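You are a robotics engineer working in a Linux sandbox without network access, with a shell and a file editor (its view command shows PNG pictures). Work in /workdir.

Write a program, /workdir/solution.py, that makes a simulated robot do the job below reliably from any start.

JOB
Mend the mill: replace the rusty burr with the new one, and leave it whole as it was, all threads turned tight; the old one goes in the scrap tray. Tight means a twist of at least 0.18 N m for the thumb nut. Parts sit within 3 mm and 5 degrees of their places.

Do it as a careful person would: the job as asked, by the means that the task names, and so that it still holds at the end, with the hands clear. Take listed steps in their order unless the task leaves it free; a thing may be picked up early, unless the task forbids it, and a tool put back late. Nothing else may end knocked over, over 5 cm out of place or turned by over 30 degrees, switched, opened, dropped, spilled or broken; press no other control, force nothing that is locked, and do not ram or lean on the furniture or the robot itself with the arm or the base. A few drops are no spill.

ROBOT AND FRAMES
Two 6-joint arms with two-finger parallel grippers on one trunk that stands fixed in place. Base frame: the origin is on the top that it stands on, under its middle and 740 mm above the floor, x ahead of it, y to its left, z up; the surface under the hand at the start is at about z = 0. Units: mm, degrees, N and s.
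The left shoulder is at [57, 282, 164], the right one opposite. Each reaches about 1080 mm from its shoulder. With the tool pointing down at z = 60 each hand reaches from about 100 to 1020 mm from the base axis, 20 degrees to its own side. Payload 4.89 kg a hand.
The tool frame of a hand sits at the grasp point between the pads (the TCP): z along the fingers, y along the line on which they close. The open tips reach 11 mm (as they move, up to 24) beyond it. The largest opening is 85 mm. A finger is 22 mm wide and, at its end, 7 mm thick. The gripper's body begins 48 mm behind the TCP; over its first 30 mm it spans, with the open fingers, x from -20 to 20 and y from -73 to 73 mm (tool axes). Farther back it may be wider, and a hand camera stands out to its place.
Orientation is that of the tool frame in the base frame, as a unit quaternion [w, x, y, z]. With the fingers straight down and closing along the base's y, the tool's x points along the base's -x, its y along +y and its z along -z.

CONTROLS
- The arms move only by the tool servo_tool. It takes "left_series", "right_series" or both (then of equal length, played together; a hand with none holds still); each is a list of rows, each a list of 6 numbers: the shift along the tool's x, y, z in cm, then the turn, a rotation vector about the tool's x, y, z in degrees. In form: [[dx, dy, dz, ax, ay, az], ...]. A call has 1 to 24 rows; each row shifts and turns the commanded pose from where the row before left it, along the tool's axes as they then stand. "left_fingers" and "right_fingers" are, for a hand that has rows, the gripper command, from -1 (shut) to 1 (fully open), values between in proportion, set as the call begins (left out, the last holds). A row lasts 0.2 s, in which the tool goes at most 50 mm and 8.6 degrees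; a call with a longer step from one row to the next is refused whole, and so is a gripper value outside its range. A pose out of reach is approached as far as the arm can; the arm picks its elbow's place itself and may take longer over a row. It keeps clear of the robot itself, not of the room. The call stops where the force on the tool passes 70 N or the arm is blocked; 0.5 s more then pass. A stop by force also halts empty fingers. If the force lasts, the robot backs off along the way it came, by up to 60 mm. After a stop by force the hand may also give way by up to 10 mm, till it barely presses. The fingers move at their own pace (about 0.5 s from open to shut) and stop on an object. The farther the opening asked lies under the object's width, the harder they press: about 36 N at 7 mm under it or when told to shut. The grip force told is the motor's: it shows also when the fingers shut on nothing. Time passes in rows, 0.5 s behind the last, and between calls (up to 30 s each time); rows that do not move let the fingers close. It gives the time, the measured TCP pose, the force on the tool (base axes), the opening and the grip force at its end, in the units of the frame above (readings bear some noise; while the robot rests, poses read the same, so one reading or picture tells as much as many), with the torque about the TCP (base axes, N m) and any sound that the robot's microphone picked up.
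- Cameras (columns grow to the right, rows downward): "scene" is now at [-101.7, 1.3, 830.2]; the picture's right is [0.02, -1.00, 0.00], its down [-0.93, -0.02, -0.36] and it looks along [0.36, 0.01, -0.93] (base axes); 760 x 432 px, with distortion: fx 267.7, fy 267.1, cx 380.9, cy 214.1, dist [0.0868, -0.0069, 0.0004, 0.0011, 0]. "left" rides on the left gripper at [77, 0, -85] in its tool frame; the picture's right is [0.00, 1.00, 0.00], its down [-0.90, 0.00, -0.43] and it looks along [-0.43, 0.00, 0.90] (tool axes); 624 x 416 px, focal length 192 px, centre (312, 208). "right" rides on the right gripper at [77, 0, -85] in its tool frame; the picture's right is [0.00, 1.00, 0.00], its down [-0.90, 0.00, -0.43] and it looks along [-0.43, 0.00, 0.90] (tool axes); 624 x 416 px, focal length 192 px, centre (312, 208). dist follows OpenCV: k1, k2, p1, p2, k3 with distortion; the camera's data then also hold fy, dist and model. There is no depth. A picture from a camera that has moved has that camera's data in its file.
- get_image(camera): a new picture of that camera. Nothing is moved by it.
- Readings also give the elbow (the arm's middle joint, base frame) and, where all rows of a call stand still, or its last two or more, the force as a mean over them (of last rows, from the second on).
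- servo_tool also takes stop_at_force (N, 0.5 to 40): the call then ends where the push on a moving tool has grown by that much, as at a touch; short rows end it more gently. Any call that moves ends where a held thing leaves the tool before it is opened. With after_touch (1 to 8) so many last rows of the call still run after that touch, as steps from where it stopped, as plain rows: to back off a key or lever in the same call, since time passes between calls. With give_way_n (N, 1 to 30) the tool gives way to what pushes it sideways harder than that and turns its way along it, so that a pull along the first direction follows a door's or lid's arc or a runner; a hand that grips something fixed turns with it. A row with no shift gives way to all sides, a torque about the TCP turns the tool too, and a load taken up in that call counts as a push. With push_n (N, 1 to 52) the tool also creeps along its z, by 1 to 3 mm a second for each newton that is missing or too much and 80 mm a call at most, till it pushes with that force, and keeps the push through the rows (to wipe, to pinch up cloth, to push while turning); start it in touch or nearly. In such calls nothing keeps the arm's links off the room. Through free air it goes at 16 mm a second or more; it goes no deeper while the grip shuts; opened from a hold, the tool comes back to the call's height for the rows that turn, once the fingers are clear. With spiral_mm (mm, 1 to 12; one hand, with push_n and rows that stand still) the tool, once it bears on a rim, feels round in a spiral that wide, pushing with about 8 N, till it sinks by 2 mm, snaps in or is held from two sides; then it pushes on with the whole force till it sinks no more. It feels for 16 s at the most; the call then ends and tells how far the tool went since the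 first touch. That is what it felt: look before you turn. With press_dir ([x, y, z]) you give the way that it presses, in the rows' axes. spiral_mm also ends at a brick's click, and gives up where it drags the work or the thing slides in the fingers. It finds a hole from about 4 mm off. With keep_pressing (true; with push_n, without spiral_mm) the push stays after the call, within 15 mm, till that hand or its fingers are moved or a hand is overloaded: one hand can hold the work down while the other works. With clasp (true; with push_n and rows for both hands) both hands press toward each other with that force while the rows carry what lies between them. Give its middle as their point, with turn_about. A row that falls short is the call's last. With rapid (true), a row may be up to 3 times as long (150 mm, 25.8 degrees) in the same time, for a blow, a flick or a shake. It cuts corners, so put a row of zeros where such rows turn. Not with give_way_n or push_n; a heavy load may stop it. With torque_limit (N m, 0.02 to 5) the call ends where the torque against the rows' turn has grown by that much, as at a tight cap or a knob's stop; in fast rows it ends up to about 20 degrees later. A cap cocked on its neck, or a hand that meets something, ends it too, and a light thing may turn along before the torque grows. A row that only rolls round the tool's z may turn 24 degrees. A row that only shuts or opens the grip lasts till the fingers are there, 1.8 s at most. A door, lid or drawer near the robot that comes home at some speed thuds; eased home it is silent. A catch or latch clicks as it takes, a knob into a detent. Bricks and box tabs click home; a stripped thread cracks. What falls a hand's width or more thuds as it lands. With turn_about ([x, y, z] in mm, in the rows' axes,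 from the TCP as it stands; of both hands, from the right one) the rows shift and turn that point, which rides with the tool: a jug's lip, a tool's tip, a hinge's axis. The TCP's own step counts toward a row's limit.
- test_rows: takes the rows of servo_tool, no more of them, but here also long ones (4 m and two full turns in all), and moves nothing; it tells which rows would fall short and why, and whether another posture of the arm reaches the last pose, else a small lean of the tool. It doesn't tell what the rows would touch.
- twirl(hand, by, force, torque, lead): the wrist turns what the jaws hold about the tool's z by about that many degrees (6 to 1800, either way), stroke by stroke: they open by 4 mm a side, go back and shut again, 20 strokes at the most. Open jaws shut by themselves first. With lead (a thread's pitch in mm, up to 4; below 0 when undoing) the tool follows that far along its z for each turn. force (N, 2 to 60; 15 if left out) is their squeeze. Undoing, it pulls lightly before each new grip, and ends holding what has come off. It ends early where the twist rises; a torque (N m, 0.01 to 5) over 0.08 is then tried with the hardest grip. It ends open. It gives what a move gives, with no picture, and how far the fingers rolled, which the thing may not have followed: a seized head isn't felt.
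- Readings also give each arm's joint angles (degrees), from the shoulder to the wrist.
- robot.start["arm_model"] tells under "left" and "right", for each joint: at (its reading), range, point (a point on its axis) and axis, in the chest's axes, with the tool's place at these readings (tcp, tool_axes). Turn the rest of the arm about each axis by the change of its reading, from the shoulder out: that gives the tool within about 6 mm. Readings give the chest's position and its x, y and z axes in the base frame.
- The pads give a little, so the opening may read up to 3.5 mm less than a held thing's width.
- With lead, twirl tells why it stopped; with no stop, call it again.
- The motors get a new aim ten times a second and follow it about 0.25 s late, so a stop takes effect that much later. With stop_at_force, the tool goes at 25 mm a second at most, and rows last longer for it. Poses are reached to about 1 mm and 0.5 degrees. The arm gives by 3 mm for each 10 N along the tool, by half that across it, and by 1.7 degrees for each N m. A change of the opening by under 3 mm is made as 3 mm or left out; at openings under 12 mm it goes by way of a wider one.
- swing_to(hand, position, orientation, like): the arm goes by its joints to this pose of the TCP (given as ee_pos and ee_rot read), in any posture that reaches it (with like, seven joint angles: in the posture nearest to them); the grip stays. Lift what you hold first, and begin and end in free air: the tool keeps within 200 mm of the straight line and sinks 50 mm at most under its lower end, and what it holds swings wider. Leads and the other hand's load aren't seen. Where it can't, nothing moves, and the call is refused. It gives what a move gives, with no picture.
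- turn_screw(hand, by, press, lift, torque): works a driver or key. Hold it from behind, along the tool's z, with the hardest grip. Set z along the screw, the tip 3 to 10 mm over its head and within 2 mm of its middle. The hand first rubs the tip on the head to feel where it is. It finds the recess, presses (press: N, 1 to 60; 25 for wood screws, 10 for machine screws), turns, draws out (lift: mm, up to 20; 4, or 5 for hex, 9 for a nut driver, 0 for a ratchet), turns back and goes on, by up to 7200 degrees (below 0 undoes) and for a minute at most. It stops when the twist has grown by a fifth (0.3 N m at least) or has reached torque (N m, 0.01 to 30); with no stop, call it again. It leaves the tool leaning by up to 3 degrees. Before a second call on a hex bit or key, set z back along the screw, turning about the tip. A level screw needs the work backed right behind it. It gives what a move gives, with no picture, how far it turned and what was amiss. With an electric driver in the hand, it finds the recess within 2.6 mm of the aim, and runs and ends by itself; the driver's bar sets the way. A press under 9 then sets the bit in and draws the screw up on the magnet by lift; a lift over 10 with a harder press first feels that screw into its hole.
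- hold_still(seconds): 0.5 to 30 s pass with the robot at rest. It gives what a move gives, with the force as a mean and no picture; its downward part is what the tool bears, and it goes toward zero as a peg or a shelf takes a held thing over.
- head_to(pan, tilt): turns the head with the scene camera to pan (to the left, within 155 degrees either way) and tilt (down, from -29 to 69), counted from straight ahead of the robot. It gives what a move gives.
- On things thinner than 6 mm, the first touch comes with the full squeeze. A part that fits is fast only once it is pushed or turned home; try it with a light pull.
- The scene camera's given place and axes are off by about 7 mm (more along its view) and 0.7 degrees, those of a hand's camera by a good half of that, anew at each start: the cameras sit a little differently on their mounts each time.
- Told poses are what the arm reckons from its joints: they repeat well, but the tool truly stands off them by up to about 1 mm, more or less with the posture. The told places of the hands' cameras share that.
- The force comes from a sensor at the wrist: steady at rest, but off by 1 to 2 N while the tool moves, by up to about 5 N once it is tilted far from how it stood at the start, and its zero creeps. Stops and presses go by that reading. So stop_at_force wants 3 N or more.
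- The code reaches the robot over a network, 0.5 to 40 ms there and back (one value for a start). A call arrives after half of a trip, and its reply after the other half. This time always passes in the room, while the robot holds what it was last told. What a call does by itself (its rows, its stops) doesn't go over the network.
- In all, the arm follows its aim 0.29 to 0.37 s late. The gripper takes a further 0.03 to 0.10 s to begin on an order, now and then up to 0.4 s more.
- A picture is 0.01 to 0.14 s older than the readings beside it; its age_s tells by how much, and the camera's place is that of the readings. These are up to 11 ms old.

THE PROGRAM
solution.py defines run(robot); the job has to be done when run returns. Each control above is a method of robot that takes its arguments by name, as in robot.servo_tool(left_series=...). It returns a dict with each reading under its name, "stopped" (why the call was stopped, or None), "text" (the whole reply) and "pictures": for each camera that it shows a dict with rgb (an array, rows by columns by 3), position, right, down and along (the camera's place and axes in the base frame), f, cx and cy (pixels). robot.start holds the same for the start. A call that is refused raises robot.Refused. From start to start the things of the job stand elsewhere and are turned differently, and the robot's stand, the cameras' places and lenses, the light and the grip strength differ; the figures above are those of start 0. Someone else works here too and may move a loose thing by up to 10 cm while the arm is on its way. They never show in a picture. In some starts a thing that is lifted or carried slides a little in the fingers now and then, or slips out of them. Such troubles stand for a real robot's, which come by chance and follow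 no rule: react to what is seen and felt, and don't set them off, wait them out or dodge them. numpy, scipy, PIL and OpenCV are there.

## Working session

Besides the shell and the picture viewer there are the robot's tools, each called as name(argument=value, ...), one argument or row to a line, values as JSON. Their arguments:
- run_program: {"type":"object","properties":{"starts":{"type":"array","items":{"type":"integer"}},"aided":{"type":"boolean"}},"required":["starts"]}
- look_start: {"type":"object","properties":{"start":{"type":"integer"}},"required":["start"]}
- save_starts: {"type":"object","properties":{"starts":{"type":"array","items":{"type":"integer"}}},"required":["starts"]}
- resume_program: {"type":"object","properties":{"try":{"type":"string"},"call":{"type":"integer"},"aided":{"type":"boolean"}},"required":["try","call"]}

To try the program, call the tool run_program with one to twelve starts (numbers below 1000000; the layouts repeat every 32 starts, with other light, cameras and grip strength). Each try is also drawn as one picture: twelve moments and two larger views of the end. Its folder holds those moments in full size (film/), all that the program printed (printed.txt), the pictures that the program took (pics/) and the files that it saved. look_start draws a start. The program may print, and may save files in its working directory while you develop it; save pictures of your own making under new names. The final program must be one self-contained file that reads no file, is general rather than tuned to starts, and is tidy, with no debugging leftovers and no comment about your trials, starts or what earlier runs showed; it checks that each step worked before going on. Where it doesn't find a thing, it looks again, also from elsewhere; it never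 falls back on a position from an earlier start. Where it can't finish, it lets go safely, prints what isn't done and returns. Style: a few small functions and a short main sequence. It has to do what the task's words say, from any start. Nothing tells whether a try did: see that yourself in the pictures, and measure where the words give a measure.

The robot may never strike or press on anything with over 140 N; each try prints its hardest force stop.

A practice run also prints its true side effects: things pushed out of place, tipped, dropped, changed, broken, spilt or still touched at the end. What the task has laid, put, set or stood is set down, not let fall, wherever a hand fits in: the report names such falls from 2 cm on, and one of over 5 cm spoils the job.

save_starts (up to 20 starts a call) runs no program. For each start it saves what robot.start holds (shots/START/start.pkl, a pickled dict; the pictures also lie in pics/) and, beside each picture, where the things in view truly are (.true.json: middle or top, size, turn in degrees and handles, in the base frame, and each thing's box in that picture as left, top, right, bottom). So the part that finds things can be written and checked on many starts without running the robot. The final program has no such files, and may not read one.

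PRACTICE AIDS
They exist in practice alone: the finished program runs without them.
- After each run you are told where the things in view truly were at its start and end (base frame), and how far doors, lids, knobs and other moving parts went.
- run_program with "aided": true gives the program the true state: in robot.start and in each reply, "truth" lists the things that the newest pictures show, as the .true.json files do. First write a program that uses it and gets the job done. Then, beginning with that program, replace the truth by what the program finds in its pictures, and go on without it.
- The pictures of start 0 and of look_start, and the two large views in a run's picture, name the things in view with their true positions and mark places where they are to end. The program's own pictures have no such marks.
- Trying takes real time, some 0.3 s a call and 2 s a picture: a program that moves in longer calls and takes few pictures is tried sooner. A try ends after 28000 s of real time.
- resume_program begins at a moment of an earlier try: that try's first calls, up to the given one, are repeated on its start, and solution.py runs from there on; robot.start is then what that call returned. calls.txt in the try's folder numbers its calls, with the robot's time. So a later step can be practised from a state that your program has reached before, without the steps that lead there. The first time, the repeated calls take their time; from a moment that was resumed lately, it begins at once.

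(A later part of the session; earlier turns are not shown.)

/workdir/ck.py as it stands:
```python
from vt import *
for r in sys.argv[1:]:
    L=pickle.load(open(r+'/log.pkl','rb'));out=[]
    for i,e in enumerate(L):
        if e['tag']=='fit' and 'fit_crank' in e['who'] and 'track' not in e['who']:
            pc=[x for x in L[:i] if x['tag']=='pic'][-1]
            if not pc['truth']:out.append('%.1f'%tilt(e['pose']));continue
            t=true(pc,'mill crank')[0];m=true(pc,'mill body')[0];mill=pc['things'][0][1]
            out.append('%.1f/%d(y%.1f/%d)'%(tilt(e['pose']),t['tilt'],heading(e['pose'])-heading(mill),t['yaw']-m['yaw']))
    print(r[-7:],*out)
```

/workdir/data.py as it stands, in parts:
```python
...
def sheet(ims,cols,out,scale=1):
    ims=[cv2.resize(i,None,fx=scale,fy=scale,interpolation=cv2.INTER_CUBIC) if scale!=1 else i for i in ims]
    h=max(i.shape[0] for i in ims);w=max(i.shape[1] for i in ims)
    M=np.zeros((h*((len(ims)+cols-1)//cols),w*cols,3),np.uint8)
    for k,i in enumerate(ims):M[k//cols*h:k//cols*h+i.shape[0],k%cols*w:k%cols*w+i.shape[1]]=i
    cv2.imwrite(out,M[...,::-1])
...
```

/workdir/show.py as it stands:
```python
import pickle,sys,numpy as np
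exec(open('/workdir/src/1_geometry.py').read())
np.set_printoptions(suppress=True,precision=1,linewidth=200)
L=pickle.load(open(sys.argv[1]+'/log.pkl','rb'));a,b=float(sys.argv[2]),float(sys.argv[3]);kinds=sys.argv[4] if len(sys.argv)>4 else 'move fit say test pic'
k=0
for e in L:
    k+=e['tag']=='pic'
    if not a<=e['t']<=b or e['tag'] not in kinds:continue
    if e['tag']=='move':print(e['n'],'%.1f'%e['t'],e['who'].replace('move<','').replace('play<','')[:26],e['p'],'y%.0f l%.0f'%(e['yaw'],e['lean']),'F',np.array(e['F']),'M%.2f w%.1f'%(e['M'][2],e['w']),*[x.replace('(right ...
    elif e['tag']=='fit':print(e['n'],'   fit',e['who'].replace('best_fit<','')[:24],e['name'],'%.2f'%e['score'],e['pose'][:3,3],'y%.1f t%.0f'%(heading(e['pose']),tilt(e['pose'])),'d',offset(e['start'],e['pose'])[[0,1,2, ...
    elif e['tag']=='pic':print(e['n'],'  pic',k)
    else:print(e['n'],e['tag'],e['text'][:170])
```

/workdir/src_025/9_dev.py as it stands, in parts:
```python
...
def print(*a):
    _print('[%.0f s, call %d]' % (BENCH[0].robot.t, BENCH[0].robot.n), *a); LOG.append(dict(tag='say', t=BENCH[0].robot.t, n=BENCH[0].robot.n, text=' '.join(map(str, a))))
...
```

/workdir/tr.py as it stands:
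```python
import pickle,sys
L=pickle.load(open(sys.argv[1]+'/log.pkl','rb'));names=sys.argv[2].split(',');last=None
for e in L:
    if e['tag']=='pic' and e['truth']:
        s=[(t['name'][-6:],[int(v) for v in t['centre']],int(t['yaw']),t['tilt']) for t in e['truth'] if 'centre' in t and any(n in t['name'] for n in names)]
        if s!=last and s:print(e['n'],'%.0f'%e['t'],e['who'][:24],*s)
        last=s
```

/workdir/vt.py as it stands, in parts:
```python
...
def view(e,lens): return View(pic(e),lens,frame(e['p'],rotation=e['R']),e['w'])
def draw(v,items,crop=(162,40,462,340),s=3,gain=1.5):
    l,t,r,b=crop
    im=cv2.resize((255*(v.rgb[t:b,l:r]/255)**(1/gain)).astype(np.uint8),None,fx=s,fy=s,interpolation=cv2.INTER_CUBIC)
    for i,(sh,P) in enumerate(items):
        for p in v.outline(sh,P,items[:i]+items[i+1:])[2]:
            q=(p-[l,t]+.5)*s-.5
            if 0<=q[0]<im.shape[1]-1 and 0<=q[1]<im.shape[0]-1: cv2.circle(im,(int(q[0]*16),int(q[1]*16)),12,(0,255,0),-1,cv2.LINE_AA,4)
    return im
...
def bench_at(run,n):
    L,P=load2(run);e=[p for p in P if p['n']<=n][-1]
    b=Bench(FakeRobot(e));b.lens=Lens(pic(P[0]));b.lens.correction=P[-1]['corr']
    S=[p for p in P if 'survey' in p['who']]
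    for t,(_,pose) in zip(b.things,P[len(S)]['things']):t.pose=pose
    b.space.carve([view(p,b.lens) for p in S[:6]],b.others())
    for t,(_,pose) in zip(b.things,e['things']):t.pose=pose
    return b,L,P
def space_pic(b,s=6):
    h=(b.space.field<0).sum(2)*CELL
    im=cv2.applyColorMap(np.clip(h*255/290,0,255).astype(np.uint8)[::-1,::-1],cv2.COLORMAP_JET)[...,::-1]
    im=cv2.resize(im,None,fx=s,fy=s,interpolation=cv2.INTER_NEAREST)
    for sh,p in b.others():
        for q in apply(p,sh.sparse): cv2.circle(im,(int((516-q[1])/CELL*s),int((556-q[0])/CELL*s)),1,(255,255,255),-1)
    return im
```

run_program(
  starts=[10,12,16,21,22,24,25,26,27,29,30,31],
  aided=true,
)

```text
start 10: the program ran to its end; ended at 487 s after 234 calls; force stops 0; side effects: none; picture: runs/027_start10/film.png
truly, at the start (base frame, mm): mill body middle [184.0, 81.0, 58.0], turned -78.0 degrees; new burr middle [225.0, -129.0, 31.0], turned -115.0 degrees; cone shaft middle [184.0, 80.0, 113.0], turned -78.0 degrees; red hopper middle [184.0, 81.0, 121.0], turned -78.0 degrees; mill crank middle [192.0, 42.0, 164.0], turned -78.0 degrees; thumb nut middle [170.0, 145.0, 114.0], turned -78.0 degrees; thumb nut middle [198.0, 16.0, 114.0], turned -78.0 degrees; rusty burr middle [184.0, 81.0, 89.0], turned -78.0 degrees; scrap tray top [232.0, 285.0, 4.0], turned -83.0 degrees; leaflet middle [435.0, -21.0, 133.0], turned -98.0 degrees; scrap tray middle [232.0, 285.0, 14.0], turned -83.0 degrees
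truly, at the end (base frame, mm): mill body middle [183.0, 80.0, 58.0], turned -78.0 degrees; new burr middle [332.0, -20.0, 25.0], turned -174.0 degrees; cone shaft middle [183.0, 81.0, 113.0], turned -78.0 degrees; red hopper middle [317.0, -270.0, 21.0], turned -180.0 degrees; mill crank middle [105.0, -105.0, 18.0], turned -90.0 degrees; thumb nut middle [331.0, 344.0, 10.0], turned 16.0 degrees; thumb nut middle [287.0, 148.0, 10.0], turned 23.0 degrees; rusty burr middle [229.0, 284.0, 15.0], turned 7.0 degrees; scrap tray top [232.0, 285.0, 4.0], turned -83.0 degrees; leaflet middle [436.0, -21.0, 133.0], turned -98.0 degrees; maple block middle [225.0, -129.0, 10.0], turned -115.0 degrees; scrap tray middle [232.0, 285.0, 14.0], turned -83.0 degrees
[168 s, call 77] Trying again: the thumb nut slipped out of the fingers.
[420 s, call 214] Trying again: the new burr slipped out of the fingers.
[452 s, call 231] Stopped: the new burr lies where the hand cannot grip it. Not done: fitting the new burr, fitting the hopper, tightening a thumb nut, tightening a thumb nut, turning the shaft back, fitting the crank.

start 12: the program ran to its end; ended at 818 s after 438 calls; force stops 0; side effects: none; picture: runs/027_start12/film.png
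truly, at the start (base frame, mm): mill body middle [268.0, 43.0, 58.0], turned -81.0 degrees; new burr middle [285.0, -165.0, 31.0], turned -93.0 degrees; cone shaft middle [268.0, 43.0, 113.0], turned -81.0 degrees; red hopper middle [268.0, 43.0, 121.0], turned -81.0 degrees; mill crank middle [274.0, 4.0, 164.0], turned -81.0 degrees; thumb nut middle [258.0, 108.0, 114.0], turned -81.0 degrees; thumb nut middle [278.0, -22.0, 114.0], turned -81.0 degrees; rusty burr middle [268.0, 43.0, 89.0], turned -81.0 degrees; scrap tray top [251.0, 299.0, 4.0], turned -108.0 degrees; leaflet middle [503.0, 160.0, 133.0], turned -104.0 degrees; maple block middle [285.0, -165.0, 10.0], turned -93.0 degrees; long divider middle [600.0, -152.0, 607.0], turned 0.0 degrees; grey drying tray middle [600.0, -230.0, 589.0], turned 0.0 degrees; scrap tray middle [251.0, 299.0, 14.0], turned -108.0 degrees; lunch box lid middle [600.0, -315.0, 598.0], turned 0.0 degrees; hinge pin middle [282.0, -387.0, 21.0], turned -90.0 degrees
truly, at the end (base frame, mm): mill body middle [267.0, 43.0, 58.0], turned -81.0 degrees; new burr middle [267.0, 43.0, 89.0], turned -81.0 degrees; cone shaft middle [267.0, 42.0, 113.0], turned -80.0 degrees; red hopper middle [267.0, 42.0, 121.0], turned -81.0 degrees; mill crank middle [273.0, 4.0, 163.0], turned -80.0 degrees; thumb nut middle [257.0, 108.0, 114.0], turned -53.0 degrees; thumb nut middle [277.0, -23.0, 114.0], turned -175.0 degrees; rusty burr middle [249.0, 299.0, 15.0], turned -16.0 degrees; scrap tray top [251.0, 299.0, 4.0], turned -108.0 degrees; leaflet middle [503.0, 160.0, 133.0], turned -104.0 degrees; maple block middle [285.0, -165.0, 10.0], turned -93.0 degrees; scrap tray middle [251.0, 299.0, 14.0], turned -108.0 degrees
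[406 s, call 227] Trying again: the thumb nut slipped out of the fingers.
[813 s, call 437] The mill is mended.

start 16: the program ran to its end; ended at 827 s after 434 calls; force stops 0; side effects: none; picture: runs/027_start16/film.png
truly, at the start (base frame, mm): mill body middle [169.0, 148.0, 58.0], turned -109.0 degrees; new burr middle [227.0, -122.0, 31.0], turned -74.0 degrees; cone shaft middle [169.0, 148.0, 113.0], turned -109.0 degrees; red hopper middle [169.0, 148.0, 121.0], turned -109.0 degrees; mill crank middle [157.0, 111.0, 164.0], turned -109.0 degrees; thumb nut middle [190.0, 211.0, 114.0], turned -109.0 degrees; thumb nut middle [148.0, 86.0, 114.0], turned -109.0 degrees; rusty burr middle [169.0, 148.0, 89.0], turned -109.0 degrees; scrap tray top [229.0, 366.0, 4.0], turned -76.0 degrees; leaflet middle [499.0, 138.0, 133.0], turned -83.0 degrees; scrap tray middle [229.0, 366.0, 14.0], turned -76.0 degrees
truly, at the end (base frame, mm): mill body middle [170.0, 148.0, 58.0], turned -108.0 degrees; new burr middle [170.0, 148.0, 89.0], turned -107.0 degrees; cone shaft middle [170.0, 148.0, 113.0], turned -109.0 degrees; red hopper middle [170.0, 148.0, 121.0], turned -108.0 degrees; mill crank middle [157.0, 111.0, 164.0], turned -109.0 degrees; thumb nut middle [190.0, 211.0, 114.0], turned -50.0 degrees; thumb nut middle [149.0, 85.0, 114.0], turned -23.0 degrees; rusty burr middle [231.0, 367.0, 15.0], turned 14.0 degrees; scrap tray top [229.0, 366.0, 4.0], turned -76.0 degrees; scrap tray middle [229.0, 366.0, 14.0], turned -76.0 degrees; leaflet middle [499.0, 138.0, 133.0], turned -83.0 degrees; maple block middle [227.0, -122.0, 10.0], turned -74.0 degrees
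[73 s, call 28] Trying again: the crank slipped out of the fingers.
[822 s, call 433] The mill is mended.

start 21: the program ran to its end; ended at 849 s after 456 calls; force stops 0; side effects: none; picture: runs/027_start21/film.png
truly, at the start (base frame, mm): mill body middle [140.0, 88.0, 58.0], turned -77.0 degrees; new burr middle [197.0, -124.0, 31.0], turned -109.0 degrees; cone shaft middle [140.0, 88.0, 113.0], turned -77.0 degrees; red hopper middle [140.0, 88.0, 121.0], turned -77.0 degrees; mill crank middle [148.0, 50.0, 164.0], turned -77.0 degrees; thumb nut middle [125.0, 152.0, 114.0], turned -77.0 degrees; thumb nut middle [155.0, 24.0, 114.0], turned -77.0 degrees; rusty burr middle [140.0, 88.0, 89.0], turned -77.0 degrees; scrap tray top [216.0, 309.0, 4.0], turned -90.0 degrees; leaflet middle [387.0, -12.0, 133.0], turned -91.0 degrees
truly, at the end (base frame, mm): mill body middle [139.0, 88.0, 58.0], turned -77.0 degrees; new burr middle [139.0, 88.0, 89.0], turned -78.0 degrees; cone shaft middle [139.0, 87.0, 113.0], turned -78.0 degrees; red hopper middle [139.0, 87.0, 121.0], turned -77.0 degrees; mill crank middle [147.0, 49.0, 163.0], turned -78.0 degrees; thumb nut middle [124.0, 152.0, 114.0], turned 132.0 degrees; thumb nut middle [154.0, 23.0, 114.0], turned -50.0 degrees; rusty burr middle [218.0, 310.0, 15.0], turned -2.0 degrees; scrap tray top [216.0, 309.0, 4.0], turned -90.0 degrees; leaflet middle [401.0, -17.0, 133.0], turned -94.0 degrees; maple block middle [197.0, -124.0, 10.0], turned -109.0 degrees; scrap tray middle [216.0, 309.0, 14.0], turned -90.0 degrees
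[325 s, call 162] Trying again: the rusty burr slipped out of the fingers.
[845 s, call 455] The mill is mended.

start 22: the program ran to its end; ended at 780 s after 423 calls; force stops 0; side effects: none; picture: runs/027_start22/film.png
truly, at the start (base frame, mm): mill body middle [175.0, 51.0, 58.0], turned -76.0 degrees; new burr middle [202.0, -154.0, 31.0], turned -115.0 degrees; cone shaft middle [175.0, 50.0, 113.0], turned -76.0 degrees; red hopper middle [175.0, 51.0, 121.0], turned -76.0 degrees; mill crank middle [184.0, 13.0, 164.0], turned -76.0 degrees; thumb nut middle [159.0, 115.0, 114.0], turned -76.0 degrees; thumb nut middle [190.0, -14.0, 114.0], turned -76.0 degrees; rusty burr middle [175.0, 51.0, 89.0], turned -76.0 degrees; scrap tray top [245.0, 276.0, 4.0], turned -102.0 degrees; leaflet middle [474.0, 17.0, 133.0], turned -83.0 degrees; scrap tray middle [245.0, 276.0, 14.0], turned -102.0 degrees; maple block middle [202.0, -154.0, 10.0], turned -115.0 degrees
truly, at the end (base frame, mm): mill body middle [174.0, 51.0, 58.0], turned -76.0 degrees; new burr middle [174.0, 50.0, 89.0], turned -75.0 degrees; cone shaft middle [174.0, 50.0, 113.0], turned -75.0 degrees; red hopper middle [174.0, 50.0, 121.0], turned -75.0 degrees; mill crank middle [184.0, 13.0, 164.0], turned -75.0 degrees; thumb nut middle [158.0, 115.0, 114.0], turned -45.0 degrees; thumb nut middle [190.0, -13.0, 114.0], turned 55.0 degrees; rusty burr middle [246.0, 277.0, 15.0], turned -11.0 degrees; scrap tray top [245.0, 276.0, 4.0], turned -102.0 degrees; maple block middle [202.0, -154.0, 10.0], turned -115.0 degrees; leaflet middle [474.0, 17.0, 133.0], turned -83.0 degrees; scrap tray middle [245.0, 276.0, 14.0], turned -102.0 degrees
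[390 s, call 220] Trying again: the fingers missed the thumb nut.
[776 s, call 422] The mill is mended.

start 24: the program ran to its end; ended at 777 s after 421 calls; force stops 0; side effects: none; picture: runs/027_start24/film.png
truly, at the start (base frame, mm): mill body middle [169.0, 30.0, 58.0], turned -94.0 degrees; new burr middle [266.0, -175.0, 31.0], turned -56.0 degrees; cone shaft middle [169.0, 30.0, 113.0], turned -94.0 degrees; red hopper middle [169.0, 30.0, 121.0], turned -94.0 degrees; mill crank middle [166.0, -9.0, 164.0], turned -94.0 degrees; thumb nut middle [173.0, 96.0, 114.0], turned -94.0 degrees; thumb nut middle [164.0, -36.0, 114.0], turned -94.0 degrees; rusty burr middle [169.0, 30.0, 89.0], turned -94.0 degrees; scrap tray top [266.0, 222.0, 4.0], turned -93.0 degrees; leaflet middle [493.0, 44.0, 133.0], turned -84.0 degrees; grey drying tray middle [600.0, -230.0, 589.0], turned 0.0 degrees; maple block middle [266.0, -175.0, 10.0], turned -56.0 degrees; scrap tray middle [266.0, 222.0, 14.0], turned -93.0 degrees; lunch box lid middle [600.0, -315.0, 598.0], turned 0.0 degrees
truly, at the end (base frame, mm): mill body middle [168.0, 30.0, 58.0], turned -94.0 degrees; new burr middle [168.0, 30.0, 89.0], turned -4.0 degrees; cone shaft middle [168.0, 30.0, 113.0], turned -94.0 degrees; red hopper middle [169.0, 30.0, 121.0], turned -94.0 degrees; mill crank middle [166.0, -9.0, 163.0], turned -94.0 degrees; thumb nut middle [172.0, 96.0, 114.0], turned -49.0 degrees; thumb nut middle [163.0, -36.0, 114.0], turned 11.0 degrees; rusty burr middle [266.0, 224.0, 15.0], turned -2.0 degrees; scrap tray top [266.0, 223.0, 4.0], turned -93.0 degrees; scrap tray middle [266.0, 223.0, 14.0], turned -93.0 degrees; maple block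 middle [266.0, -175.0, 10.0], turned -56.0 degrees; leaflet middle [493.0, 44.0, 133.0], turned -84.0 degrees
[772 s, call 420] The mill is mended.

start 25: the program ran to its end; ended at 688 s after 370 calls; force stops 0; side effects: none; picture: runs/027_start25/film.png
truly, at the start (base frame, mm): mill body middle [214.0, 100.0, 58.0], turned -107.0 degrees; new burr middle [286.0, -82.0, 31.0], turned -107.0 degrees; cone shaft middle [214.0, 100.0, 113.0], turned -107.0 degrees; red hopper middle [214.0, 100.0, 121.0], turned -107.0 degrees; mill crank middle [203.0, 63.0, 164.0], turned -107.0 degrees; thumb nut middle [234.0, 163.0, 114.0], turned -107.0 degrees; thumb nut middle [195.0, 37.0, 114.0], turned -107.0 degrees; rusty burr middle [214.0, 100.0, 89.0], turned -107.0 degrees; scrap tray top [231.0, 362.0, 4.0], turned -54.0 degrees; leaflet middle [486.0, 85.0, 133.0], turned -87.0 degrees; maple block middle [286.0, -82.0, 10.0], turned -107.0 degrees
truly, at the end (base frame, mm): mill body middle [213.0, 100.0, 58.0], turned -107.0 degrees; new burr middle [214.0, 100.0, 89.0], turned -106.0 degrees; cone shaft middle [214.0, 100.0, 113.0], turned -107.0 degrees; red hopper middle [214.0, 100.0, 121.0], turned -107.0 degrees; mill crank middle [202.0, 62.0, 163.0], turned -107.0 degrees; thumb nut middle [233.0, 163.0, 114.0], turned -76.0 degrees; thumb nut middle [194.0, 37.0, 114.0], turned -51.0 degrees; rusty burr middle [229.0, 364.0, 15.0], turned -53.0 degrees; scrap tray top [231.0, 362.0, 4.0], turned -54.0 degrees; leaflet middle [486.0, 85.0, 133.0], turned -87.0 degrees; maple block middle [286.0, -82.0, 10.0], turned -107.0 degrees; scrap tray middle [231.0, 362.0, 14.0], turned -54.0 degrees
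[683 s, call 369] The mill is mended.

start 26: the program ran to its end; ended at 1334 s after 733 calls; force stops 0; side effects: none; picture: runs/027_start26/film.png
truly, at the start (base frame, mm): mill body middle [213.0, 59.0, 58.0], turned -88.0 degrees; new burr middle [213.0, -164.0, 31.0], turned -111.0 degrees; cone shaft middle [213.0, 59.0, 113.0], turned -88.0 degrees; red hopper middle [213.0, 59.0, 121.0], turned -88.0 degrees; mill crank middle [214.0, 20.0, 164.0], turned -88.0 degrees; thumb nut middle [211.0, 125.0, 114.0], turned -88.0 degrees; thumb nut middle [215.0, -7.0, 114.0], turned -88.0 degrees; rusty burr middle [213.0, 59.0, 89.0], turned -88.0 degrees; scrap tray top [222.0, 303.0, 4.0], turned -76.0 degrees; leaflet middle [460.0, 95.0, 133.0], turned -84.0 degrees; scrap tray middle [222.0, 303.0, 14.0], turned -76.0 degrees
truly, at the end (base frame, mm): mill body middle [212.0, 58.0, 58.0], turned -88.0 degrees; new burr middle [212.0, 58.0, 89.0], turned -88.0 degrees; cone shaft middle [212.0, 58.0, 113.0], turned -87.0 degrees; red hopper middle [212.0, 58.0, 121.0], turned -88.0 degrees; mill crank middle [214.0, 19.0, 163.0], turned -87.0 degrees; thumb nut middle [210.0, 124.0, 114.0], turned 178.0 degrees; thumb nut middle [214.0, -8.0, 114.0], turned -104.0 degrees; rusty burr middle [224.0, 306.0, 15.0], turned 14.0 degrees; scrap tray top [222.0, 303.0, 4.0], turned -76.0 degrees; leaflet middle [460.0, 95.0, 133.0], turned -84.0 degrees; maple block middle [212.0, -163.0, 10.0], turned -111.0 degrees; scrap tray middle [222.0, 303.0, 14.0], turned -76.0 degrees
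[527 s, call 289] Trying again: the thumb nut slipped out of the fingers.
[586 s, call 313] Trying again: the hand did not get to the thumb nut.
[691 s, call 370] Trying again: the thumb nut slipped out of the fingers.
[857 s, call 477] Trying again: the thumb nut does not get tight.
[1039 s, call 585] Trying again: the thumb nut does not get tight.
[1330 s, call 732] The mill is mended.

start 27: the program ran to its end; ended at 761 s after 414 calls; force stops 0; side effects: none; picture: runs/027_start27/film.png
truly, at the start (base frame, mm): mill body middle [149.0, 51.0, 58.0], turned -93.0 degrees; new burr middle [270.0, -161.0, 31.0], turned -76.0 degrees; cone shaft middle [149.0, 51.0, 113.0], turned -93.0 degrees; red hopper middle [149.0, 51.0, 121.0], turned -93.0 degrees; mill crank middle [147.0, 12.0, 164.0], turned -93.0 degrees; thumb nut middle [152.0, 117.0, 114.0], turned -93.0 degrees; thumb nut middle [145.0, -15.0, 114.0], turned -93.0 degrees; rusty burr middle [149.0, 51.0, 89.0], turned -93.0 degrees; scrap tray top [248.0, 234.0, 4.0], turned -2.0 degrees; leaflet middle [480.0, 97.0, 133.0], turned -104.0 degrees; scrap tray middle [248.0, 234.0, 14.0], turned -2.0 degrees
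truly, at the end (base frame, mm): mill body middle [148.0, 51.0, 58.0], turned -93.0 degrees; new burr middle [148.0, 51.0, 89.0], turned -92.0 degrees; cone shaft middle [148.0, 51.0, 113.0], turned -93.0 degrees; red hopper middle [148.0, 51.0, 121.0], turned -93.0 degrees; mill crank middle [146.0, 12.0, 164.0], turned -93.0 degrees; thumb nut middle [152.0, 117.0, 114.0], turned -80.0 degrees; thumb nut middle [145.0, -15.0, 114.0], turned 10.0 degrees; rusty burr middle [248.0, 236.0, 15.0], turned -2.0 degrees; scrap tray top [248.0, 234.0, 4.0], turned -2.0 degrees; scrap tray middle [248.0, 234.0, 14.0], turned -2.0 degrees; maple block middle [270.0, -161.0, 10.0], turned -76.0 degrees; leaflet middle [480.0, 97.0, 133.0], turned -104.0 degrees
[757 s, call 413] The mill is mended.

start 29: the program ran to its end; ended at 696 s after 371 calls; force stops 0; side effects: none; picture: runs/027_start29/film.png
truly, at the start (base frame, mm): mill body middle [241.0, 102.0, 58.0], turned -99.0 degrees; new burr middle [189.0, -120.0, 31.0], turned -88.0 degrees; cone shaft middle [241.0, 102.0, 113.0], turned -99.0 degrees; red hopper middle [241.0, 102.0, 121.0], turned -99.0 degrees; mill crank middle [235.0, 64.0, 164.0], turned -99.0 degrees; thumb nut middle [251.0, 168.0, 114.0], turned -99.0 degrees; thumb nut middle [231.0, 37.0, 114.0], turned -99.0 degrees; rusty burr middle [241.0, 102.0, 89.0], turned -99.0 degrees; scrap tray top [271.0, 318.0, 4.0], turned -81.0 degrees; leaflet middle [500.0, 166.0, 133.0], turned -92.0 degrees; scrap tray middle [271.0, 318.0, 14.0], turned -81.0 degrees
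truly, at the end (base frame, mm): mill body middle [241.0, 102.0, 58.0], turned -99.0 degrees; new burr middle [241.0, 102.0, 89.0], turned -99.0 degrees; cone shaft middle [241.0, 102.0, 113.0], turned -98.0 degrees; red hopper middle [241.0, 103.0, 121.0], turned -98.0 degrees; mill crank middle [236.0, 64.0, 164.0], turned -98.0 degrees; thumb nut middle [251.0, 167.0, 114.0], turned -72.0 degrees; thumb nut middle [231.0, 37.0, 114.0], turned -22.0 degrees; rusty burr middle [273.0, 319.0, 15.0], turned 9.0 degrees; scrap tray top [271.0, 319.0, 4.0], turned -81.0 degrees; leaflet middle [500.0, 166.0, 133.0], turned -92.0 degrees; scrap tray middle [271.0, 319.0, 14.0], turned -81.0 degrees; maple block middle [189.0, -120.0, 10.0], turned -88.0 degrees
[692 s, call 370] The mill is mended.

start 30: the program ran to its end; ended at 889 s after 459 calls; force stops 0; side effects: none; picture: runs/027_start30/film.png
truly, at the start (base frame, mm): mill body middle [179.0, 52.0, 58.0], turned -106.0 degrees; new burr middle [241.0, -172.0, 31.0], turned -71.0 degrees; cone shaft middle [179.0, 52.0, 113.0], turned -106.0 degrees; red hopper middle [179.0, 52.0, 121.0], turned -106.0 degrees; mill crank middle [168.0, 15.0, 164.0], turned -106.0 degrees; thumb nut middle [197.0, 116.0, 114.0], turned -106.0 degrees; thumb nut middle [160.0, -11.0, 114.0], turned -106.0 degrees; rusty burr middle [179.0, 52.0, 89.0], turned -106.0 degrees; scrap tray top [235.0, 299.0, 4.0], turned -76.0 degrees; grey drying tray middle [600.0, -230.0, 589.0], turned 0.0 degrees; leaflet middle [477.0, 58.0, 133.0], turned -70.0 degrees; scrap tray middle [235.0, 299.0, 14.0], turned -76.0 degrees
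truly, at the end (base frame, mm): mill body middle [179.0, 52.0, 58.0], turned -106.0 degrees; new burr middle [179.0, 52.0, 89.0], turned -107.0 degrees; cone shaft middle [179.0, 52.0, 113.0], turned -107.0 degrees; red hopper middle [180.0, 52.0, 121.0], turned -106.0 degrees; mill crank middle [168.0, 15.0, 164.0], turned -107.0 degrees; thumb nut middle [198.0, 115.0, 114.0], turned 73.0 degrees; thumb nut middle [161.0, -12.0, 114.0], turned -19.0 degrees; rusty burr middle [235.0, 298.0, 15.0], turned 104.0 degrees; scrap tray top [235.0, 299.0, 4.0], turned -76.0 degrees; leaflet middle [477.0, 58.0, 133.0], turned -70.0 degrees; maple block middle [241.0, -172.0, 10.0], turned -71.0 degrees; scrap tray middle [235.0, 299.0, 14.0], turned -76.0 degrees
[333 s, call 164] Trying again: the rusty burr slipped out of the fingers.
[429 s, call 214] Trying again: the new burr slipped out of the fingers.
[884 s, call 458] The mill is mended.

start 31: the program ran to its end; ended at 915 s after 481 calls; force stops 0; side effects: none; picture: runs/027_start31/film.png
truly, at the start (base frame, mm): mill body middle [184.0, 95.0, 58.0], turned -81.0 degrees; new burr middle [231.0, -99.0, 31.0], turned -98.0 degrees; cone shaft middle [184.0, 95.0, 113.0], turned -81.0 degrees; red hopper middle [184.0, 95.0, 121.0], turned -81.0 degrees; mill crank middle [190.0, 57.0, 164.0], turned -81.0 degrees; thumb nut middle [174.0, 161.0, 114.0], turned -81.0 degrees; thumb nut middle [194.0, 30.0, 114.0], turned -81.0 degrees; rusty burr middle [184.0, 95.0, 89.0], turned -81.0 degrees; scrap tray top [296.0, 290.0, 4.0], turned -83.0 degrees; leaflet middle [510.0, 151.0, 133.0], turned -84.0 degrees
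truly, at the end (base frame, mm): mill body middle [184.0, 95.0, 58.0], turned -81.0 degrees; new burr middle [184.0, 95.0, 89.0], turned -81.0 degrees; cone shaft middle [184.0, 95.0, 113.0], turned -81.0 degrees; red hopper middle [183.0, 96.0, 121.0], turned -81.0 degrees; mill crank middle [190.0, 57.0, 163.0], turned -81.0 degrees; thumb nut middle [173.0, 160.0, 114.0], turned -52.0 degrees; thumb nut middle [194.0, 30.0, 114.0], turned 6.0 degrees; rusty burr middle [298.0, 290.0, 15.0], turned 7.0 degrees; scrap tray top [297.0, 290.0, 4.0], turned -83.0 degrees; maple block middle [231.0, -99.0, 10.0], turned -98.0 degrees; scrap tray middle [297.0, 290.0, 14.0], turned -83.0 degrees; leaflet middle [510.0, 151.0, 133.0], turned -84.0 degrees
[742 s, call 393] Trying again: the crank slipped out of the fingers.
[910 s, call 480] The mill is mended.
```

```bash
cd /workdir && python3 ck.py runs/027_start* | cut -c1-200; echo; python3 tr.py runs/027_start21 leaflet; python3 show.py runs/027_start21 320 400 "move say test" | cut -c1-180
```

```text
start10
start12 4.1/4(y1.1/0) 3.4/3(y1.1/1)
start16 3.0/3(y-0.3/-1)
start21 4.5/4(y-0.1/-1) 2.5/3(y-0.6/-1)
start22 3.8/4(y1.0/1) 2.9/3(y0.9/1)
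start24 3.2/3(y0.0/0)
start25 3.2/3(y0.2/0)
start26 3.3/4(y1.2/1)
start27 4.0/4(y0.1/0) 4.4/4(y-0.1/0) 2.8/3(y-0.0/0)
start29 2.8/3(y1.1/1)
start30 2.9/3(y-0.5/-1)
start31 3.8/4(y0.4/0)

6 10 look<survey<run ('eaflet', [387, -12, 133], -91, 0)
154 312 look<set_down<park ('eaflet', [401, -17, 133], -94, 0)
159 321.3 take [139.8  87.6 115.1] y101 l0 F [ 0.5 -0.1  0.6] M-0.01 w64.5
160 322.5 grip<take [139.7  87.5 115.3] y101 l0 F [-0.3  0.   0.3] M0.02 w46.5
162 324.9 lift_off [140.5  87.6 148.9] y101 l0 F [-0.4 -0.5 -0.5] M-0.02 w12.0 stopped in row 8 : the held thing left the tool
162 say Trying again: the rusty burr slipped out of the fingers.
163 326.1 grip<back_off [140.5  87.6 148.9] y101 l0 F [ 0.  -0.2 -0.6] M-0.02 w20.1
164 327.7 back_off [140.4  87.2 194. ] y101 l0 F [ 0.1  0.  -0.5] M0.00 w20.1
165 328.7 arrive [140.4  87.3 209.9] y101 l0 F [ 0.1  0.1 -0.7] M0.00 w20.1
166 329.7 arrive [140.4  87.4 200.4] y101 l0 F [ 0.4 -0.3  0.2] M0.04 w20.1
167 331.1 grip<find_loose [140.4  87.4 200.5] y101 l0 F [ 0.4 -0.4  0. ] M0.04 w85.2
168 332.5 arrive [140.7  87.4 220.6] y101 l0 F [ 0.4 -0.1 -0.8] M-0.02 w85.2
169 335.3 arrive [140.8  86.6 220. ] y180 l0 F [ 0.2 -0.2 -0.2] M0.01 w85.2
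171 339.3 arrive [140.9  86.6 219.6] y65 l0 F [ 0.   0.2 -0.2] M0.02 w85.2
173 343.4 arrive [140.9  86.6 219.8] y-50 l0 F [ 0.  -0.1 -0.5] M-0.01 w85.2
175 345.9 arrive [143.8  80.1 220. ] y-50 l0 F [ 0.  -0.1  0. ] M-0.02 w85.2
176 347.2 arrive [143.7  79.9 188.3] y-50 l0 F [ 0.  -0.2 -0.2] M0.01 w85.2
178 351.2 arrive [143.7  80.  188.2] y65 l0 F [ 0.  -0.2 -0.4] M-0.01 w85.2
179 352.2 arrive [143.7  80.  188.2] y65 l0 F [0.  0.  0.1] M0.00 w85.2
181 356.2 arrive [143.5  79.9 187.9] y180 l0 F [ 0.1 -0.2 -0.8] M0.00 w85.2
182 357.2 arrive [143.5  79.9 187.9] y180 l0 F [ 0.1 -0.2 -0.4] M0.00 w85.2
186 376.6 arrive [142.9  87.  187.8] y103 l2 F [0.2 0.  0.3] M0.00 w63.9
187 377.8 arrive [142.8  86.9 160.1] y103 l2 F [ 0.2  0.3 -0.2] M0.01 w63.9
189 379.5 take [141.5  87.4 152.7] y102 l2 F [ 0.4 -0.5  0.2] M0.01 w63.9
190 381.9 take [140.5  87.3 114.5] y102 l2 F [0.5 0.  0.5] M-0.01 w63.9
191 383.7 grip<take [140.2  87.3 114.6] y101 l2 F [ 0.1 -0.2  0.3] M0.00 w45.9
193 389.0 lift_off [139.8  86.7 205.9] y101 l2 F [ 0.1 -0.2 -2. ] M0.00 w45.9
194 390.1 arrive [139.5  86.6 215.5] y101 l2 F [ 0.3  0.  -2.1] M0.01 w45.9
195 393.0 arrive [217.8 309.4 216.7] y179 l0 F [-0.2 -0.1 -1.8] M0.02 w45.9
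196 394.6 arrive [218.2 309.2 120.2] y179 l0 F [ 0.7  0.2 -1.8] M0.02 w45.9
198 396.3 arrive [218.  309.8 120.3] y178 l0 F [ 0.3 -0.4 -2.5] M0.02 w45.9
199 397.7 arrive [218.7 309.1  58.7] y178 l0 F [ 0.1 -0.1 -1.6] M0.01 w45.9
200 399.4 set_down [218.6 309.8  44.6] y178 l0 F [ 0.3 -0.2 -2.2] M0.02 w45.9 stopped in row 6 : the force on the tool changed by as much as was asked
```

```bash
cd /workdir && python3 tr.py runs/027_start10 "new burr" | tail -3; python3 show.py runs/027_start10 410 460 "fit say test" | cut -c1-180;  python3 show.py runs/027_start22 378 392 | cut -c1-180; python3 tr.py runs/027_start22 nut | cut -c1-200
```

```text
6 10 look<survey<run ('w burr', [225, -129, 31], -115, 0)
212 416 look<take<fetch ('w burr', [225, -130, 31], -115, 0)
217 426 look<look_around<find_lo ('w burr', [332, -20, 25], -174, 122)
208    fit track<approach<fetch new burr 0.60 [ 223.9 -129.9   20. ] y65.6 t0 d [-1.5 -0.1  0.   0.2]
212    fit track<take<fetch new burr 0.48 [ 224.6 -129.6   20. ] y64.3 t0 d [ 0.6  0.4 -0.  -1.3]
214 say Trying again: the new burr slipped out of the fingers.
221    fit find_loose<bring<run new burr 0.06 [ 225.4 -130.8  180.9] y64.6 t1 d [ 0.1 -1.  -0.3  0.2]
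231    fit fit_lying<find_loose<bri new burr 0.31 [356.   14.4  26.5] y-98.7 t121 d [ 0.1  0.1 -0.   0. ]
231 say Stopped: the new burr lies where the hand cannot grip it. Not done: fitting the new burr, fitting the hopper, tightening a thumb nut, tightening a thumb nut, turning the 
210 378.3 grip<release [173.8  51.7 138.5] y104 l0 F [ 0.3  0.2 -0.6] M0.01 w78.4
211 379.7 release [173.5  52.2 183.4] y104 l0 F [ 0.5 -0.1 -1. ] M-0.02 w78.4
212   pic 32
212    fit track<check_seated<fit_p mill 0.69 [173.5  51.2   0. ] y-76.1 t0 d [ 0.2 -0.   0.  -0.1]
212    fit track<check_seated<fit_p hopper 0.72 [173.7  51.1 100. ] y-75.8 t0 d [ 0.2 -0.1  0.   0.3]
215 382.7 arrive [ 102.8 -105.2  183.2] y60 l0 F [ 0.6 -0.2 -0.4] M-0.01 w42.3
216 384.5 arrive [ 102.6 -105.1   74.2] y61 l0 F [ 0.7 -0.5  0. ] M0.00 w42.3
217   pic 33
217    fit track<approach<fetch thumb nut 0.65 [ 102.6 -104.6   -0. ] y0.6 t0 d [ 0.1 -0.  -0.   0.2]
218 386.0 take [ 102.6 -105.1   66.8] y61 l0 F [ 0.9  0.3 -0.2] M0.00 w42.3
219 388.5 take [ 102.7 -104.7   29. ] y61 l0 F [ 0.2 -0.1 -0.3] M0.01 w42.3
220 389.7 grip<take [ 102.7 -104.7   28.9] y61 l0 F [ 0.2  0.3 -0.1] M0.00 w0.0
220 say Trying again: the fingers missed the thumb nut.
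221 391.1 back_off [ 102.2 -105.2   73.4] y61 l0 F [ 0.7  0.  -0.9] M-0.02 w0.0
6 9 look<survey<run ('mb nut', [159, 115, 114], -76, 0) ('mb nut', [190, -14, 114], -76, 0)
82 169 look<set_down<park ('mb nut', [159, 115, 114], -76, 0) ('mb nut', [103, -105, 10], 16, 0)
132 266 look<set_down<park ('mb nut', [283, 150, 10], -45, 0) ('mb nut', [103, -105, 10], 16, 0)
226 400 look<look_around<find_lo ('mb nut', [283, 150, 10], -45, 0) ('mb nut', [104, -37, 10], 16, 0)
252 453 look<take<fetch ('mb nut', [283, 150, 10], -45, 0) ('mb nut', [103, -35, 10], 14, 1)
257 460 look<hover<insert ('mb nut', [283, 150, 10], -45, 0) ('mb nut', [190, -13, 133], 89, 1)
304 560 look<check_seated<fit_pa ('mb nut', [283, 150, 10], -45, 0) ('mb nut', [190, -13, 114], 54, 0)
314 573 look<take<fetch ('mb nut', [282, 151, 10], -45, 0) ('mb nut', [190, -13, 114], 54, 0)
319 580 look<hover<insert ('mb nut', [159, 116, 133], -2, 1) ('mb nut', [190, -13, 114], 54, 0)
363 672 look<check_seated<fit_pa ('mb nut', [158, 115, 114], -45, 0) ('mb nut', [190, -13, 114], 55, 0)
```

```bash
cd /workdir && python3 show.py runs/027_start21 0 320 "move" | grep -v "unscrew" | cut -c1-120; cat > t7.py <<'E'
from vt import *
b,L,P=bench_at('runs/027_start21',160)
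b2,L2,P2=bench_at('runs/027_start10',231)
ims=[space_pic(b),space_pic(b2)]
sheet(ims,2,'pics/sp.png')
ims=[]
for e in P2[-6:]:
    v=view(e,b2.lens);ims.append(draw(v,[(b2.new.shape,[x for x in L2 if x['tag']=='fit'][-1]['pose'])],(62,0,562,330),1));print(e['p'])
sheet(ims,3,'pics/n1.png')
E
python3 t7.py
```

```text
1 1.5 make_room [289.9  52.4 383.3] y0 l0 F [0.4 0.1 0.5] M0.00 w85.2
2 3.7 make_room [ 329.8 -170.2  300.4] y0 l0 F [0.2 0.3 0.4] M0.00 w85.2
3 5.1 make_room [ 329.8 -170.1  300.4] y0 l0 F [-0.2  0.2  0.4] M0.00 w85.2
4 7.9 make_room [ 329.8 -170.   300.4] y0 l0 F [0.  0.6 0.1] M0.00 w85.2
5 10.2 survey [238.4  60.1 340.1] y0 l0 F [0.5 0.1 0.1] M-0.01 w85.2
7 13.5 survey [ 330.6 -170.3  300. ] y0 l0 F [-0.2  0.6 -0.2] M0.01 w85.2
9 18.5 find_stack [ 330.4 -170.2  340.4] y0 l0 F [ 0.3  0.1 -0.2] M-0.02 w85.2
10 23.8 find_stack [220.2 199.3 299.8] y180 l0 F [ 0.4 -0.4  0.3] M-0.01 w85.2
12 34.9 survey [142.2  87.7 240.3] y20 l0 F [0.3 0.5 0.1] M0.00 w85.2
14 39.1 survey [140.6  87.4 215. ] y120 l0 F [0.6 0.  0.4] M-0.01 w85.2
16 42.9 survey [141.   87.  239.6] y200 l0 F [-0.1 -0.2 -0.4] M-0.02 w85.2
18 47.0 survey [141.1  86.6 216.2] y102 l0 F [0.3 0.1 0.5] M0.00 w85.2
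20 73.7 arrive [140.9  86.5 232.7] y102 l0 F [ 0.1 -0.2 -0.2] M0.02 w85.2
21 74.7 arrive [140.9  82.7 232.5] y103 l3 F [ 0.4  0.6 -0.1] M0.00 w42.3
23 76.8 take [141.2  82.6 210.8] y103 l3 F [0.1 0.1 0.4] M0.00 w42.3
24 79.2 take [140.2  85.  173.1] y103 l3 F [0.5 0.2 0. ] M0.01 w42.3
25 81.0 grip<take [140.2  85.1 173.3] y103 l3 F [0.7 0.  0.2] M0.01 w23.1
27 83.6 lift_off [140.6  84.7 195.6] y103 l3 F [ 0.5  0.1 -1. ] M0.00 w23.1
30 85.4 arrive [140.3  84.6 205.4] y103 l3 F [ 0.2 -0.2 -1.2] M-0.01 w23.1
31 87.0 arrive [105.1 -68.1 205.2] y90 l0 F [ 0.  -0.1 -0.7] M0.01 w23.1
32 89.3 arrive [104.4 -68.9  43.6] y90 l0 F [ 0.3 -0.4 -0.6] M0.01 w23.1
33 91.2 set_down [105.4 -68.2  25.8] y90 l0 F [ 0.4 -0.4  0.9] M0.02 w23.1 stopped in row 7 : the force on the tool chan
34 92.4 grip<release [105.4 -68.2  25.7] y90 l0 F [0.3 0.  0.5] M0.02 w42.3
35 94.0 release [105.3 -68.5  70.4] y90 l0 F [ 0.5 -0.1 -0.2] M0.00 w42.3
37 96.5 arrive [105.1 -68.5 193.5] y90 l0 F [ 0.4 -0.5 -0.5] M-0.02 w42.3
38 97.9 arrive [154.7  23.3 192.6] y103 l0 F [-0.1  0.1 -0.2] M-0.01 w42.3
40 99.8 take [154.9  23.3 171.2] y103 l0 F [ 0.  -0.3  0.6] M-0.02 w42.3
41 102.2 take [155.   23.5 133. ] y103 l0 F [ 0.  -0.3  0.5] M0.01 w42.3
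42 103.5 grip<take [154.7  23.4 133.1] y103 l0 F [ 0.   0.5 -0.3] M0.02 w26.1
77 177.9 lift_off [154.8  23.5 157.2] y205 l0 F [ 0.3 -0.3 -0.9] M0.01 w25.2
80 179.3 arrive [155.   23.7 187.7] y205 l0 F [ 0.3 -0.1 -0.5] M0.00 w25.2
81 183.0 arrive [240.5 209.6 186.5] y90 l0 F [-0.2 -0.1 -0.8] M-0.01 w25.2
82 185.0 arrive [241.2 208.8  45.2] y90 l0 F [ 0.3  0.1 -0.3] M-0.01 w25.2
83 186.8 set_down [241.1 209.6  28.8] y90 l0 F [-0.2 -0.2  0.8] M0.01 w25.2 stopped in row 6 : the force on the tool cha
84 188.0 grip<release [241.1 209.6  28.8] y90 l0 F [ 0.  -0.1  0.3] M0.01 w42.3
85 189.4 release [241.  209.6  73.7] y90 l0 F [-0.1 -0.3  0.1] M0.00 w42.3
87 191.2 arrive [240.9 209.4 193.6] y90 l0 F [0.1 0.  0. ] M-0.01 w42.3
88 192.9 arrive [125.8 151.9 193.5] y103 l0 F [ 0.2  0.4 -0.1] M0.00 w42.3
90 194.7 take [124.8 151.7 170.8] y102 l0 F [ 0.4 -0.1  0.5] M0.01 w42.3
91 197.1 take [124.7 151.7 133. ] y102 l0 F [ 0.  -0.1  0.4] M0.00 w42.3
92 198.3 grip<take [124.8 151.7 133.2] y102 l0 F [0.1 0.3 0.3] M0.02 w26.1
127 270.2 lift_off [124.7 151.7 157.1] y205 l0 F [ 0.2 -0.2 -0.9] M0.01 w25.2
130 271.7 arrive [124.7 151.6 187.6] y205 l0 F [ 0.1 -0.1 -1. ] M-0.01 w25.2
131 277.1 arrive [236.4 124.5 187.9] y4 l0 F [ 0.1 -0.1 -0.5] M0.01 w25.2
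132 278.8 arrive [254.8 120.5 187.1] y-30 l0 F [-0.8  0.  -0.5] M0.00 w25.2
133 280.8 arrive [255.2 119.9  45.4] y-30 l0 F [ 0.1  0.  -0.4] M0.01 w25.2
134 282.6 set_down [254.5 120.   28.9] y-30 l0 F [0.1 0.  1.1] M0.02 w25.2 stopped in row 7 : the force on the tool chan
135 283.8 grip<release [254.5 120.   28.9] y-30 l0 F [ 0.  -0.4  0. ] M0.02 w42.3
136 285.2 release [254.8 120.1  74. ] y-30 l0 F [ 0.  -0.2 -0.3] M0.01 w42.3
138 287.4 arrive [254.2 120.2 198.3] y-30 l0 F [ 0.  -0.3 -0.4] M-0.01 w42.3
139 291.5 arrive [138.7  86.5 198.1] y103 l0 F [0.3 0.  0.1] M0.02 w78.3
141 293.2 take [140.2  87.6 176. ] y103 l0 F [-0.1 -0.3  0. ] M-0.01 w78.3
142 295.6 take [140.1  87.7 138.1] y103 l0 F [-0.1  0.3  0.1] M0.01 w78.3
143 296.9 grip<take [140.1  87.6 138.2] y103 l0 F [-0.2 -1.3  1.7] M0.04 w60.0
145 301.0 lift_off [139.9  87.5 208.3] y103 l0 F [ 0.2 -0.3 -2. ] M-0.01 w60.0
148 302.7 arrive [139.7  87.1 217.7] y103 l0 F [ 0.2  0.  -2.1] M0.02 w60.0
149 305.3 arrive [344.4 376.2 219.3] y60 l0 F [ 0.2 -0.6 -1.7] M0.00 w60.0
150 307.5 arrive [344.7 376.5  57.8] y60 l0 F [ 0.   0.  -1.5] M0.02 w60.0 the right forearm leant on something, up to 7
151 309.6 set_down [345.5 376.2  38.3] y60 l0 F [ 0.   0.2 -1.6] M0.01 w60.0 the right forearm leant on something, up to
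152 310.8 grip<release [345.5 376.2  38.3] y60 l0 F [ 0.1 -0.1  0.2] M0.01 w78.3
153 312.4 release [345.1 376.3  83.3] y60 l0 F [ 0.4 -0.3 -0.6] M0.00 w78.3
155 314.4 arrive [345.2 376.2 175.1] y60 l0 F [ 0.   0.1 -0.6] M0.00 w78.3
156 317.0 arrive [140.   86.2 174.7] y103 l0 F [ 0.2  0.  -0.4] M0.02 w64.5
158 318.9 take [140.   87.4 153.2] y101 l0 F [ 0.2 -0.6 -0.1] M0.01 w64.5
[ 225.3 -129.5  219.5]
[ 225.3 -129.5  219.4]
[ 225.3 -129.4  219.2]
[319.5 -15.7 150.2]
[320.2 -16.1 189.6]
[319.6 -15.4 110.6]
```

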